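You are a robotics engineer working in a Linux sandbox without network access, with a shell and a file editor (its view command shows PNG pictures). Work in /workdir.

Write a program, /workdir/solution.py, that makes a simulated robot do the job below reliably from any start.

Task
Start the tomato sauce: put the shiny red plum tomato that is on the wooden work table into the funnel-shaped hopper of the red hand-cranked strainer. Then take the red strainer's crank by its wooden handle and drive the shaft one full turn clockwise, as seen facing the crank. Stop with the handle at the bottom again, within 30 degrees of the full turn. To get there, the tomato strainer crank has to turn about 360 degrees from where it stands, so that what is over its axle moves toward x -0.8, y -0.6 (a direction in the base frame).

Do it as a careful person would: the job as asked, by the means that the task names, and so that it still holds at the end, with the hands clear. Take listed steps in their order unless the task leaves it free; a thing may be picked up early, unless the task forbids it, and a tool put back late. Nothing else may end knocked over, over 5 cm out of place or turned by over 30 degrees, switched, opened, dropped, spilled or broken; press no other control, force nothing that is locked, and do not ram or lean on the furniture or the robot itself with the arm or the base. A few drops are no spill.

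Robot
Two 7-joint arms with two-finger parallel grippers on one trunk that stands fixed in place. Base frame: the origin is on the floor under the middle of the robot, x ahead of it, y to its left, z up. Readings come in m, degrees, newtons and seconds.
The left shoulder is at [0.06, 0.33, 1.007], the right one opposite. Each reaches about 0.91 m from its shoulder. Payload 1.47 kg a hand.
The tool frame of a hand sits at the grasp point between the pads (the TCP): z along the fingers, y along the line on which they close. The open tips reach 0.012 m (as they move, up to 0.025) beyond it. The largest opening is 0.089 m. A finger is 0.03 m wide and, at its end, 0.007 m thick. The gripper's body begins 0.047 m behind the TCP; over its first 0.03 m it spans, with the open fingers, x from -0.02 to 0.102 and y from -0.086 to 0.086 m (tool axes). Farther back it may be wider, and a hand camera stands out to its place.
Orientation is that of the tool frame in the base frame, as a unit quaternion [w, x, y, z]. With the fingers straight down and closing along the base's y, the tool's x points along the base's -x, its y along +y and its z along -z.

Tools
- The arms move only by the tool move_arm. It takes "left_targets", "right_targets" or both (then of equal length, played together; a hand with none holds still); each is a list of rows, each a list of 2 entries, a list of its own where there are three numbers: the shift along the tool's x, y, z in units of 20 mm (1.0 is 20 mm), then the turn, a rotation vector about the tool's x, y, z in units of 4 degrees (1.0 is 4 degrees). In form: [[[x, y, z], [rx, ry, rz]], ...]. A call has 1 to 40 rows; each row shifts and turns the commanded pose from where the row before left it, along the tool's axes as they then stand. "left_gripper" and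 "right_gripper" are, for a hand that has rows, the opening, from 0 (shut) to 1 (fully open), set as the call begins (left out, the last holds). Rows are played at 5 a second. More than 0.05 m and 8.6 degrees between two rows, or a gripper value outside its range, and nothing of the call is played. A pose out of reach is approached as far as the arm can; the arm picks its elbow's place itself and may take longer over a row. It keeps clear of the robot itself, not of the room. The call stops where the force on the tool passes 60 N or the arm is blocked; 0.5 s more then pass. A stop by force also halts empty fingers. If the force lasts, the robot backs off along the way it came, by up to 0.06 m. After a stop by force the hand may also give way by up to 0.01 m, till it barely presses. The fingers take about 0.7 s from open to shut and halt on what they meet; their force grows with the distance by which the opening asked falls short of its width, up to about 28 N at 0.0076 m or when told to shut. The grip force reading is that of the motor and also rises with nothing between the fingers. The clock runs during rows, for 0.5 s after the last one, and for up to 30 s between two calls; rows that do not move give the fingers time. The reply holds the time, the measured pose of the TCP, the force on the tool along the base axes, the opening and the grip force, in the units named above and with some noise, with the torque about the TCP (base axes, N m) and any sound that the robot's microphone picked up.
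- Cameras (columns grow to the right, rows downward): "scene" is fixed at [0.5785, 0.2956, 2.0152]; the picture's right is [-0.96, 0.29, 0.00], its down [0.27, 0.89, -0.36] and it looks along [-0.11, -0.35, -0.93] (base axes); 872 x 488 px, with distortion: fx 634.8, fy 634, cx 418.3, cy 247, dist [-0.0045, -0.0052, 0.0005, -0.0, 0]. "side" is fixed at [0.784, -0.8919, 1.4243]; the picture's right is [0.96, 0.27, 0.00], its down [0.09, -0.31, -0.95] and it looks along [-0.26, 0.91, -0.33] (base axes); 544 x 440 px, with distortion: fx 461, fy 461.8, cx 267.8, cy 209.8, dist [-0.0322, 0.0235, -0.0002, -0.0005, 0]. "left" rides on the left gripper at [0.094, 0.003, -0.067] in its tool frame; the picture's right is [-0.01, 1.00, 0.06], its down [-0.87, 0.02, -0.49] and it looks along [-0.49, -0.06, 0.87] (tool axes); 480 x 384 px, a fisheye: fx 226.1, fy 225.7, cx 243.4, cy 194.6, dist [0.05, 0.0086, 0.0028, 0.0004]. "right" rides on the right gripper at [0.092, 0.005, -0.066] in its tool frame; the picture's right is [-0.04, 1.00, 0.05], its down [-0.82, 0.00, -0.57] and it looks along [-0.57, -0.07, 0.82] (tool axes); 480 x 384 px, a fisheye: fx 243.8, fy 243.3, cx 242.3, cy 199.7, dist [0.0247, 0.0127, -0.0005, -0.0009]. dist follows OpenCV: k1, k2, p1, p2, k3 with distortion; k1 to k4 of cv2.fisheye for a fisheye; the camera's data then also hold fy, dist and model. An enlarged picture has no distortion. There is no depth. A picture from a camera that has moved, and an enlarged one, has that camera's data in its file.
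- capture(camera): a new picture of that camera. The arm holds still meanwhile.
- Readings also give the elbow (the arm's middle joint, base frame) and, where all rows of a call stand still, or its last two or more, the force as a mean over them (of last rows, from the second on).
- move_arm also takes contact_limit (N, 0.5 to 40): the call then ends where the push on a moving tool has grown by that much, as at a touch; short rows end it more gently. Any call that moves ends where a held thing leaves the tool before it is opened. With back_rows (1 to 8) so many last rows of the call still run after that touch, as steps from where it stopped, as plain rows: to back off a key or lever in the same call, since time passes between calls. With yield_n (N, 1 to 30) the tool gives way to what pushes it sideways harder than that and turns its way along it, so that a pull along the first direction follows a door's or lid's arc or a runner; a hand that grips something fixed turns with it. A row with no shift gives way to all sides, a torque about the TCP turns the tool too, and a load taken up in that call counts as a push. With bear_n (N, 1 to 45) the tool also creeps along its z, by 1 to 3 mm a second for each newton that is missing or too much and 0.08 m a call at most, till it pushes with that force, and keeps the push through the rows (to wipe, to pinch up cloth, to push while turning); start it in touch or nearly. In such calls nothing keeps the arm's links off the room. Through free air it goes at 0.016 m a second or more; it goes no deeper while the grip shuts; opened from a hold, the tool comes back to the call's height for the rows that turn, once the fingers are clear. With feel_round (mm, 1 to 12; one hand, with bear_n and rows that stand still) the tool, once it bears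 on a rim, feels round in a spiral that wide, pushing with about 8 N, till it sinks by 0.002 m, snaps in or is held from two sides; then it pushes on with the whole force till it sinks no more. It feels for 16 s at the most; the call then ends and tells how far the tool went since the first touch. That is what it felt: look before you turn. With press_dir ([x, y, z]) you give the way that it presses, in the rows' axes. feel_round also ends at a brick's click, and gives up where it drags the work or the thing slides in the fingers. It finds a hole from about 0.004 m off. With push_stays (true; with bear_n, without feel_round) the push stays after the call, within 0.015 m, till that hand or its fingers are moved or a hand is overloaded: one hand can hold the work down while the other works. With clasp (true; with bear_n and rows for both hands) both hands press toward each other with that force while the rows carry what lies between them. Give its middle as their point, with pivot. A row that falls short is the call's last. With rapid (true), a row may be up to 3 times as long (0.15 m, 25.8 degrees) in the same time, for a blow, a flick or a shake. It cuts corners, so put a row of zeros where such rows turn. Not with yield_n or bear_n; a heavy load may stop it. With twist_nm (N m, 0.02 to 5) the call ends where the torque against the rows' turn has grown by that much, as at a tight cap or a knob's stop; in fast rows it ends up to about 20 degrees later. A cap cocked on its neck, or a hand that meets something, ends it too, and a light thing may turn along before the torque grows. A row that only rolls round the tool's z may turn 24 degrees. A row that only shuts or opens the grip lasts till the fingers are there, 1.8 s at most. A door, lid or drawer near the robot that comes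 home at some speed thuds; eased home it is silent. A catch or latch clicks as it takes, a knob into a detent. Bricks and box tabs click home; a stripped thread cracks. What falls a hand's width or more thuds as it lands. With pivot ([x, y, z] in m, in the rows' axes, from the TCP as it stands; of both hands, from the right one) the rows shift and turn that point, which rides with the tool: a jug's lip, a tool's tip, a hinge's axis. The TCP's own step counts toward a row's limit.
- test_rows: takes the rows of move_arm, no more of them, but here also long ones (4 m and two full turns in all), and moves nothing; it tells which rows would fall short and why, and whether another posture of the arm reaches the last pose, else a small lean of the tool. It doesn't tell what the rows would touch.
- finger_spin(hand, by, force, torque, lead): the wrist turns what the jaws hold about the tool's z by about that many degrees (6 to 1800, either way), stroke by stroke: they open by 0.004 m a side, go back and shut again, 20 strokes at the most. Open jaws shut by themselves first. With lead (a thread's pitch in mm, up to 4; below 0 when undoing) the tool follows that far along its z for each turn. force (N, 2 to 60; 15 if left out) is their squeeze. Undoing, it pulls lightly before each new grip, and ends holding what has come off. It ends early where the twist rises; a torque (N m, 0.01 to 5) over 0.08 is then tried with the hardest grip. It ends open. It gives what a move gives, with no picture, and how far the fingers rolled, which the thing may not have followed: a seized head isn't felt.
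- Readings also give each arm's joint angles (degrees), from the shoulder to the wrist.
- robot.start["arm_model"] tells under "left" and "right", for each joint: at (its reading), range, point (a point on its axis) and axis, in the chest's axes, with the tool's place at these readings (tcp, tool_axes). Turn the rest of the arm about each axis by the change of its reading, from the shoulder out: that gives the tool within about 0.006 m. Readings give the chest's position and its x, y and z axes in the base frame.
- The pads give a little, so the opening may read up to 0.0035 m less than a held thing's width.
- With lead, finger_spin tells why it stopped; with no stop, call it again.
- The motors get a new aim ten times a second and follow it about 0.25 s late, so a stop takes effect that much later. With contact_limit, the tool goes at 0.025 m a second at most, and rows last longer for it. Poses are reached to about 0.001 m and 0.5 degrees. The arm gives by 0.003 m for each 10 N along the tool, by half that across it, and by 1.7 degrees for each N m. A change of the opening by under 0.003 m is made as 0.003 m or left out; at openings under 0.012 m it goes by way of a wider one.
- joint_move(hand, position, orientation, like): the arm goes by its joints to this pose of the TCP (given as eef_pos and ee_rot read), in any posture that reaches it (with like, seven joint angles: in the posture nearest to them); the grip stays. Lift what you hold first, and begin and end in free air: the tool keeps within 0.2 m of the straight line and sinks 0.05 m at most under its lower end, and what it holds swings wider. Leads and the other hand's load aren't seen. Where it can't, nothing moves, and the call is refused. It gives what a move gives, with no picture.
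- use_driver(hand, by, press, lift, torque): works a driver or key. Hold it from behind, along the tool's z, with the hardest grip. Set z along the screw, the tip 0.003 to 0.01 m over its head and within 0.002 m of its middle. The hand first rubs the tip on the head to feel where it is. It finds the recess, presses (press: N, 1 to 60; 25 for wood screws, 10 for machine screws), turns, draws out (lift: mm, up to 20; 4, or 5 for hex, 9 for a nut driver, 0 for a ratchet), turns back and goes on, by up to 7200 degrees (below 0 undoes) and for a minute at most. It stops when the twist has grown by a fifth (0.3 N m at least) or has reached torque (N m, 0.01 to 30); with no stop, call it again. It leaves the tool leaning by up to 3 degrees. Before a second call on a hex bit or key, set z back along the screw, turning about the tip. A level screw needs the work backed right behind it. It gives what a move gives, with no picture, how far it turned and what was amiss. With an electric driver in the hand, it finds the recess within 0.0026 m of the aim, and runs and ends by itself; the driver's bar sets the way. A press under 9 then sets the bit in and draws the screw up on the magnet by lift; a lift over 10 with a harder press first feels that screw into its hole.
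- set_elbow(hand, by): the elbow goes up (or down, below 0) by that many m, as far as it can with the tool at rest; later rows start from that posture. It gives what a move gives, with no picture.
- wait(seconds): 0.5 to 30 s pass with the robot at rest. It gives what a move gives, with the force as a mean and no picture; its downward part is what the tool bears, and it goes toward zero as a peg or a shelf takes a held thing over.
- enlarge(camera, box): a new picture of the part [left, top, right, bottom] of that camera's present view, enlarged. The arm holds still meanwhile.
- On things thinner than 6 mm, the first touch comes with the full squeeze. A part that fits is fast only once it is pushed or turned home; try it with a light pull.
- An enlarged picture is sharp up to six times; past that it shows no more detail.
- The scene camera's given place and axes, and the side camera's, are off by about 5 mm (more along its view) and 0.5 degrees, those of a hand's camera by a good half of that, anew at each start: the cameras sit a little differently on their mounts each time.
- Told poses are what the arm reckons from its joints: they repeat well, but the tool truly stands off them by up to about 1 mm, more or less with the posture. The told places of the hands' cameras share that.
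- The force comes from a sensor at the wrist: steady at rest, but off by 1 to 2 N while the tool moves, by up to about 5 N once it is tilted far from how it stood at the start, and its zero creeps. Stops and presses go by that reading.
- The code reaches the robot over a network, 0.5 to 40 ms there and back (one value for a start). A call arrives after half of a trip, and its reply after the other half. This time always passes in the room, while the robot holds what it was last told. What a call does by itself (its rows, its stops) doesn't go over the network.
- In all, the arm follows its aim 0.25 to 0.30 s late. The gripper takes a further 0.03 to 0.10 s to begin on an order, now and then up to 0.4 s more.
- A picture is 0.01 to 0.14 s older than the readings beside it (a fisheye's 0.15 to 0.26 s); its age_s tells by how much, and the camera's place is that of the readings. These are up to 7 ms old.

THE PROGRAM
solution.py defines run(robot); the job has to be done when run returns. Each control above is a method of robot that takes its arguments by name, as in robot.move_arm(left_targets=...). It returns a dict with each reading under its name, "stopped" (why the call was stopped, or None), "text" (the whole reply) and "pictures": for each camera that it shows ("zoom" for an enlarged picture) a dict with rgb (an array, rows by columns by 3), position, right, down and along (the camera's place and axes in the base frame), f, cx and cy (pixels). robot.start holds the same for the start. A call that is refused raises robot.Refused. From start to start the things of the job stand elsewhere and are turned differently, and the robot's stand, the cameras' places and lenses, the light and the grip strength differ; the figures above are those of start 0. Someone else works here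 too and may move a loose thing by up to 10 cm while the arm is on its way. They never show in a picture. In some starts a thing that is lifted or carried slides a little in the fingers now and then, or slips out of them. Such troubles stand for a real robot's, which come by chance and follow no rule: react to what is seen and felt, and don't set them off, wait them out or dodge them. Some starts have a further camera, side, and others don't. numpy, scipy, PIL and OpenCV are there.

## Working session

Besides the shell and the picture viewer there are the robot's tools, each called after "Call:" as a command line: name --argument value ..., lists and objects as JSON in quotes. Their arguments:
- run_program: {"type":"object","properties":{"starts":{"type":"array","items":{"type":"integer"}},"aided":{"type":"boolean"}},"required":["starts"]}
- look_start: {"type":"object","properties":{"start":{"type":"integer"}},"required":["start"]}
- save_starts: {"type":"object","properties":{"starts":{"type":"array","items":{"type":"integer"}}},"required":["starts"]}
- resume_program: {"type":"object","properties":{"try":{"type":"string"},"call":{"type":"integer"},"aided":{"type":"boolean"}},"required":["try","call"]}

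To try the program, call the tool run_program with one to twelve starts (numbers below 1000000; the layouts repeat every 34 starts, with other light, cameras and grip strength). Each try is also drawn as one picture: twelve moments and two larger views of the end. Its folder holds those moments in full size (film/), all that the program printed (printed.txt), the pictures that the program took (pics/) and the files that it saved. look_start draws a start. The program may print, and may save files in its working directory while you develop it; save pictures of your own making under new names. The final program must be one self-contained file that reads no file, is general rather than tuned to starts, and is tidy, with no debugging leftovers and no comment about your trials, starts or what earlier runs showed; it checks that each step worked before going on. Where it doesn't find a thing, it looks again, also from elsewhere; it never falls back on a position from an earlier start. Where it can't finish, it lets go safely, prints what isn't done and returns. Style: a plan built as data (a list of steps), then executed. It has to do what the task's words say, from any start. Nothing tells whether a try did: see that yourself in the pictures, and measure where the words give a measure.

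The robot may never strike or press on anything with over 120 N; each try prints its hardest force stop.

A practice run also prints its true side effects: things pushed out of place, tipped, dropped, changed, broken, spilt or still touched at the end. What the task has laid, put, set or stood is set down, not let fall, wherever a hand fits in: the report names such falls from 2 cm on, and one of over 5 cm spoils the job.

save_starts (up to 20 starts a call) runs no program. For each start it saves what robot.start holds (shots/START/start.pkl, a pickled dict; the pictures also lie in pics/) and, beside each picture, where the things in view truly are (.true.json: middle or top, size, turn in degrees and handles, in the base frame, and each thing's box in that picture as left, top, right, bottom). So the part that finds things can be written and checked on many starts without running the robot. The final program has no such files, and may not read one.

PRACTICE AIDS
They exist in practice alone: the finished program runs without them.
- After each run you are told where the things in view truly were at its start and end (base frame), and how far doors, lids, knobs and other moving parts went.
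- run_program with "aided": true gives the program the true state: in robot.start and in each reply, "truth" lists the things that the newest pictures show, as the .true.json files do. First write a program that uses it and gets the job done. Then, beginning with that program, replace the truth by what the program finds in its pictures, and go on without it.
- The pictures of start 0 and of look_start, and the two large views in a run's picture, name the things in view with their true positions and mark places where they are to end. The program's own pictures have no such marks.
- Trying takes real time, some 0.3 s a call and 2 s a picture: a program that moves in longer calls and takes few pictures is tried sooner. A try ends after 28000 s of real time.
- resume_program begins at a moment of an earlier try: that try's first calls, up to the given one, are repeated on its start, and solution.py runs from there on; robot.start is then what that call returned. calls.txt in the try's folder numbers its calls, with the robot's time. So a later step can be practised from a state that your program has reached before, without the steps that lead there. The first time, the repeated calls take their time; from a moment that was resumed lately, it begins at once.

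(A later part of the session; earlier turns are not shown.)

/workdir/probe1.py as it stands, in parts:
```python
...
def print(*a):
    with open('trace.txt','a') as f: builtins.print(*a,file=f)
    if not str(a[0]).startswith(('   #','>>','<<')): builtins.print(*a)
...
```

Call:
run_program --starts '[2063,2064,2065,2066,2067,2068,2069,2070,2071,2072,2073]'

```text
start 2063: the program ran to its end; ended at 165 s after 88 calls; force stops 0; side effects: none; picture: runs/032_start2063/film.png
truly, at the start (base frame, m): plum tomato middle [0.845, -0.33, 0.881], turned -125.0 degrees; tomato strainer hopper top [0.401, 0.039, 1.066], turned 51.0 degrees; tomato strainer crank middle [0.321, 0.102, 0.948], turned to 0.0 degrees (shut 0.0, open 360.0)
truly, at the end (base frame, m): plum tomato middle [0.395, 0.037, 1.086], turned -75.0 degrees; tomato strainer hopper top [0.401, 0.039, 1.066], turned 51.0 degrees; tomato strainer crank middle [0.324, 0.105, 0.948], turned to 362.6 degrees (shut 0.0, open 360.0); nutcracker lever middle [0.625, 0.244, 1.029], turned to -0.0 degrees (shut 0.0, open 85.0)
truly, parts that move: tomato strainer crank turns from 0 (shut) to 360 (open) degrees: 0 at the start, 0 to 362.6 on the way, 362.6 at the end; nutcracker lever turns from 0 (shut) to 85 (open) degrees: -0 at the start, -0 to -0 on the way, -0 at the end
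The tomato is in the hopper and the crank has made one full turn.

start 2064: the program ran to its end; ended at 50 s after 36 calls; force stops 0; side effects: none; picture: runs/032_start2064/film.png
truly, at the start (base frame, m): plum tomato middle [1.291, 0.047, 0.877], turned -92.0 degrees; tomato strainer hopper top [0.683, 0.056, 1.061], turned 89.0 degrees; tomato strainer crank middle [0.581, 0.058, 0.943], turned to 0.0 degrees (shut 0.0, open 360.0)
truly, at the end (base frame, m): plum tomato middle [1.291, 0.047, 0.877], turned -92.0 degrees; tomato strainer hopper top [0.683, 0.056, 1.061], turned 89.0 degrees; tomato strainer crank middle [0.581, 0.058, 0.943], turned to 0.0 degrees (shut 0.0, open 360.0)
truly, parts that move: tomato strainer crank turns from 0 (shut) to 360 (open) degrees: 0 at the start, 0 to 0 on the way, 0 at the end
Could not reach over the tomato: the tomato is out of both arms' reach
Could not reach over the tomato: the tomato is out of both arms' reach
Could not reach over the tomato: the tomato is out of both arms' reach
Could not reach over the tomato: the tomato is out of both arms' reach
Not done: reach over the tomato; measure the tomato; choose a grip; roll the tomato off the tray's wall; grip the tomato; lift the tomato; carry the tomato to the hopper; set the tomato down in the hopper; see the tomato lie in the hopper; find the handle; reach for the handle; put the fingers round the handle; turn the crank once; leave the handle at the bottom; take the hands away.

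start 2065: the program ran to its end; ended at 187 s after 102 calls; force stops 0; side effects: none; picture: runs/032_start2065/film.png
truly, at the start (base frame, m): plum tomato middle [0.747, -0.158, 0.88], turned -131.0 degrees; tomato strainer hopper top [0.372, 0.114, 1.065], turned 52.0 degrees; tomato strainer crank middle [0.292, 0.178, 0.947], turned to 0.0 degrees (shut 0.0, open 360.0)
truly, at the end (base frame, m): plum tomato middle [0.367, 0.12, 1.085], turned -117.0 degrees; tomato strainer hopper top [0.372, 0.114, 1.065], turned 52.0 degrees; tomato strainer crank middle [0.295, 0.182, 0.947], turned to 363.5 degrees (shut 0.0, open 360.0); nutcracker lever middle [0.595, 0.32, 1.028], turned to -0.0 degrees (shut 0.0, open 85.0); sauce bowl middle [0.509, -0.055, 0.902], turned 30.0 degrees
truly, parts that move: tomato strainer crank turns from 0 (shut) to 360 (open) degrees: 0 at the start, -0.2 to 363.5 on the way, 363.5 at the end; nutcracker lever turns from 0 (shut) to 85 (open) degrees: -0 at the start, -0 to -0 on the way, -0 at the end
The tomato is in the hopper and the crank has made one full turn.

start 2066: the program ran to its end; ended at 193 s after 102 calls; force stops 0; side effects: none; picture: runs/032_start2066/film.png
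truly, at the start (base frame, m): plum tomato middle [0.763, -0.099, 0.881], turned -133.0 degrees; tomato strainer hopper top [0.475, 0.159, 1.068], turned 46.0 degrees; tomato strainer crank middle [0.402, 0.231, 0.949], turned to 0.0 degrees (shut 0.0, open 360.0)
truly, at the end (base frame, m): plum tomato middle [0.48, 0.164, 1.084], turned -53.0 degrees; tomato strainer hopper top [0.475, 0.159, 1.068], turned 46.0 degrees; tomato strainer crank middle [0.403, 0.232, 0.949], turned to 361.5 degrees (shut 0.0, open 360.0)
truly, parts that move: tomato strainer crank turns from 0 (shut) to 360 (open) degrees: 0 at the start, 0 to 361.6 on the way, 361.5 at the end; nutcracker lever turns from 0 (shut) to 85 (open) degrees: -0 at the start, -0 to -0 on the way, -0 at the end
The tomato is in the hopper and the crank has made one full turn.

start 2067: the program ran to its end; ended at 243 s after 131 calls; force stops 0; side effects: none; picture: runs/032_start2067/film.png
truly, at the start (base frame, m): plum tomato middle [0.722, -0.251, 0.88], turned -144.0 degrees; tomato strainer hopper top [0.495, 0.042, 1.066], turned 38.0 degrees; tomato strainer crank middle [0.432, 0.123, 0.948], turned to 0.0 degrees (shut 0.0, open 360.0)
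truly, at the end (base frame, m): plum tomato middle [0.502, 0.047, 1.084], turned -60.0 degrees; tomato strainer hopper top [0.495, 0.042, 1.066], turned 38.0 degrees; tomato strainer crank middle [0.435, 0.125, 0.948], turned to 362.5 degrees (shut 0.0, open 360.0)
truly, parts that move: tomato strainer crank turns from 0 (shut) to 360 (open) degrees: 0 at the start, 0 to 362.5 on the way, 362.5 at the end; nutcracker lever turns from 0 (shut) to 85 (open) degrees: -0 at the start, -0 to -0 on the way, -0 at the end
The tomato is in the hopper and the crank has made one full turn.

start 2068: the program ran to its end; ended at 165 s after 87 calls; force stops 0; side effects: none; picture: runs/032_start2068/film.png
truly, at the start (base frame, m): plum tomato middle [0.739, -0.06, 0.875], turned -137.0 degrees; tomato strainer hopper top [0.486, 0.179, 1.06], turned 49.0 degrees; tomato strainer crank middle [0.409, 0.246, 0.942], turned to 0.0 degrees (shut 0.0, open 360.0)
truly, at the end (base frame, m): plum tomato middle [0.489, 0.187, 1.079], turned 167.0 degrees; tomato strainer hopper top [0.486, 0.179, 1.06], turned 49.0 degrees; tomato strainer crank middle [0.411, 0.249, 0.942], turned to 362.3 degrees (shut 0.0, open 360.0)
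truly, parts that move: tomato strainer crank turns from 0 (shut) to 360 (open) degrees: 0 at the start, 0 to 362.3 on the way, 362.3 at the end; nutcracker lever turns from 0 (shut) to 85 (open) degrees: -0 at the start, -0 to -0 on the way, -0 at the end
The tomato is in the hopper and the crank has made one full turn.

start 2069: the program ran to its end; ended at 189 s after 100 calls; force stops 0; side effects: none; picture: runs/032_start2069/film.png
truly, at the start (base frame, m): plum tomato middle [0.389, -0.855, 0.891], turned 178.0 degrees; tomato strainer hopper top [0.407, -0.297, 1.077], turned -5.0 degrees; tomato strainer crank middle [0.416, -0.195, 0.959], turned to 0.0 degrees (shut 0.0, open 360.0)
truly, at the end (base frame, m): plum tomato middle [0.408, -0.304, 1.094], turned -176.0 degrees; tomato strainer hopper top [0.407, -0.297, 1.077], turned -5.0 degrees; tomato strainer crank middle [0.42, -0.195, 0.959], turned to 363.1 degrees (shut 0.0, open 360.0)
truly, parts that move: tomato strainer crank turns from 0 (shut) to 360 (open) degrees: 0 at the start, 0 to 363.1 on the way, 363.1 at the end; nutcracker lever turns from 0 (shut) to 85 (open) degrees: -0 at the start, -0 to -0 on the way, -0 at the end
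The tomato is in the hopper and the crank has made one full turn.

start 2070: the program ran to its end; ended at 188 s after 100 calls; force stops 0; side effects: none; picture: runs/032_start2070/film.png
truly, at the start (base frame, m): plum tomato middle [0.422, -0.872, 0.88], turned 176.0 degrees; tomato strainer hopper top [0.432, -0.292, 1.065], turned -1.0 degrees; tomato strainer crank middle [0.435, -0.189, 0.947], turned to 0.0 degrees (shut 0.0, open 360.0)
truly, at the end (base frame, m): plum tomato middle [0.418, -0.298, 1.085], turned -176.0 degrees; tomato strainer hopper top [0.432, -0.292, 1.065], turned -1.0 degrees; tomato strainer crank middle [0.438, -0.189, 0.947], turned to 362.3 degrees (shut 0.0, open 360.0)
truly, parts that move: tomato strainer crank turns from 0 (shut) to 360 (open) degrees: 0 at the start, 0 to 362.3 on the way, 362.3 at the end; nutcracker lever turns from 0 (shut) to 85 (open) degrees: -0 at the start, -0 to -0 on the way, -0 at the end
The tomato is in the hopper and the crank has made one full turn.

start 2071: the program ran to its end; ended at 198 s after 104 calls; force stops 0; side effects: none; picture: runs/032_start2071/film.png
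truly, at the start (base frame, m): plum tomato middle [0.844, -0.23, 0.887], turned -135.0 degrees; tomato strainer hopper top [0.531, 0.11, 1.074], turned 44.0 degrees; tomato strainer crank middle [0.46, 0.184, 0.956], turned to 0.0 degrees (shut 0.0, open 360.0)
truly, at the end (base frame, m): plum tomato middle [0.536, 0.113, 1.091], turned -48.0 degrees; tomato strainer hopper top [0.531, 0.11, 1.074], turned 44.0 degrees; tomato strainer crank middle [0.462, 0.185, 0.956], turned to 361.2 degrees (shut 0.0, open 360.0)
truly, parts that move: tomato strainer crank turns from 0 (shut) to 360 (open) degrees: 0 at the start, 0 to 361.2 on the way, 361.2 at the end; nutcracker lever turns from 0 (shut) to 85 (open) degrees: -0 at the start, -0 to -0 on the way, -0 at the end
The tomato is in the hopper and the crank has made one full turn.

start 2072: the program ran to its end; ended at 160 s after 84 calls; force stops 0; side effects: none; picture: runs/032_start2072/film.png
truly, at the start (base frame, m): plum tomato middle [0.353, -0.891, 0.877], turned 174.0 degrees; tomato strainer hopper top [0.42, -0.296, 1.065], turned -4.0 degrees; tomato strainer crank middle [0.427, -0.194, 0.946], turned to 0.0 degrees (shut 0.0, open 360.0)
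truly, at the end (base frame, m): plum tomato middle [0.419, -0.3, 1.083], turned -179.0 degrees; tomato strainer hopper top [0.42, -0.296, 1.065], turned -4.0 degrees; tomato strainer crank middle [0.431, -0.194, 0.946], turned to 362.5 degrees (shut 0.0, open 360.0)
truly, parts that move: tomato strainer crank turns from 0 (shut) to 360 (open) degrees: 0 at the start, 0 to 362.5 on the way, 362.5 at the end; nutcracker lever turns from 0 (shut) to 85 (open) degrees: -0 at the start, -0 to -0 on the way, -0 at the end
The tomato is in the hopper and the crank has made one full turn.

start 2073: the program ran to its end; ended at 202 s after 101 calls; force stops 0; side effects: none; picture: runs/032_start2073/film.png
truly, at the start (base frame, m): plum tomato middle [0.836, -0.296, 0.881], turned -138.0 degrees; tomato strainer hopper top [0.516, 0.077, 1.066], turned 39.0 degrees; tomato strainer crank middle [0.452, 0.157, 0.948], turned to 0.0 degrees (shut 0.0, open 360.0)
truly, at the end (base frame, m): plum tomato middle [0.519, 0.077, 1.085], turned -49.0 degrees; tomato strainer hopper top [0.516, 0.077, 1.066], turned 39.0 degrees; tomato strainer crank middle [0.455, 0.159, 0.948], turned to 362.5 degrees (shut 0.0, open 360.0)
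truly, parts that move: tomato strainer crank turns from 0 (shut) to 360 (open) degrees: 0 at the start, -0.2 to 362.5 on the way, 362.5 at the end; nutcracker lever turns from 0 (shut) to 85 (open) degrees: -0 at the start, -0 to -0 on the way, -0 at the end
The tomato is in the hopper and the crank has made one full turn.
```

```bash
cd /workdir && md5sum solution.py final_v2.py && python3 -c "import ast;ast.parse(open('solution.py').read());print('parses')" && wc -l solution.py && (grep -nE "open\(|truth|imwrite|\.save\(|pickle|np\.load" solution.py || echo "no file access or aid use")
```

```text
4e9913f3f110ecdfec60bb3986988ca5  solution.py
4e9913f3f110ecdfec60bb3986988ca5  final_v2.py
parses
1459 solution.py
no file access or aid use
```

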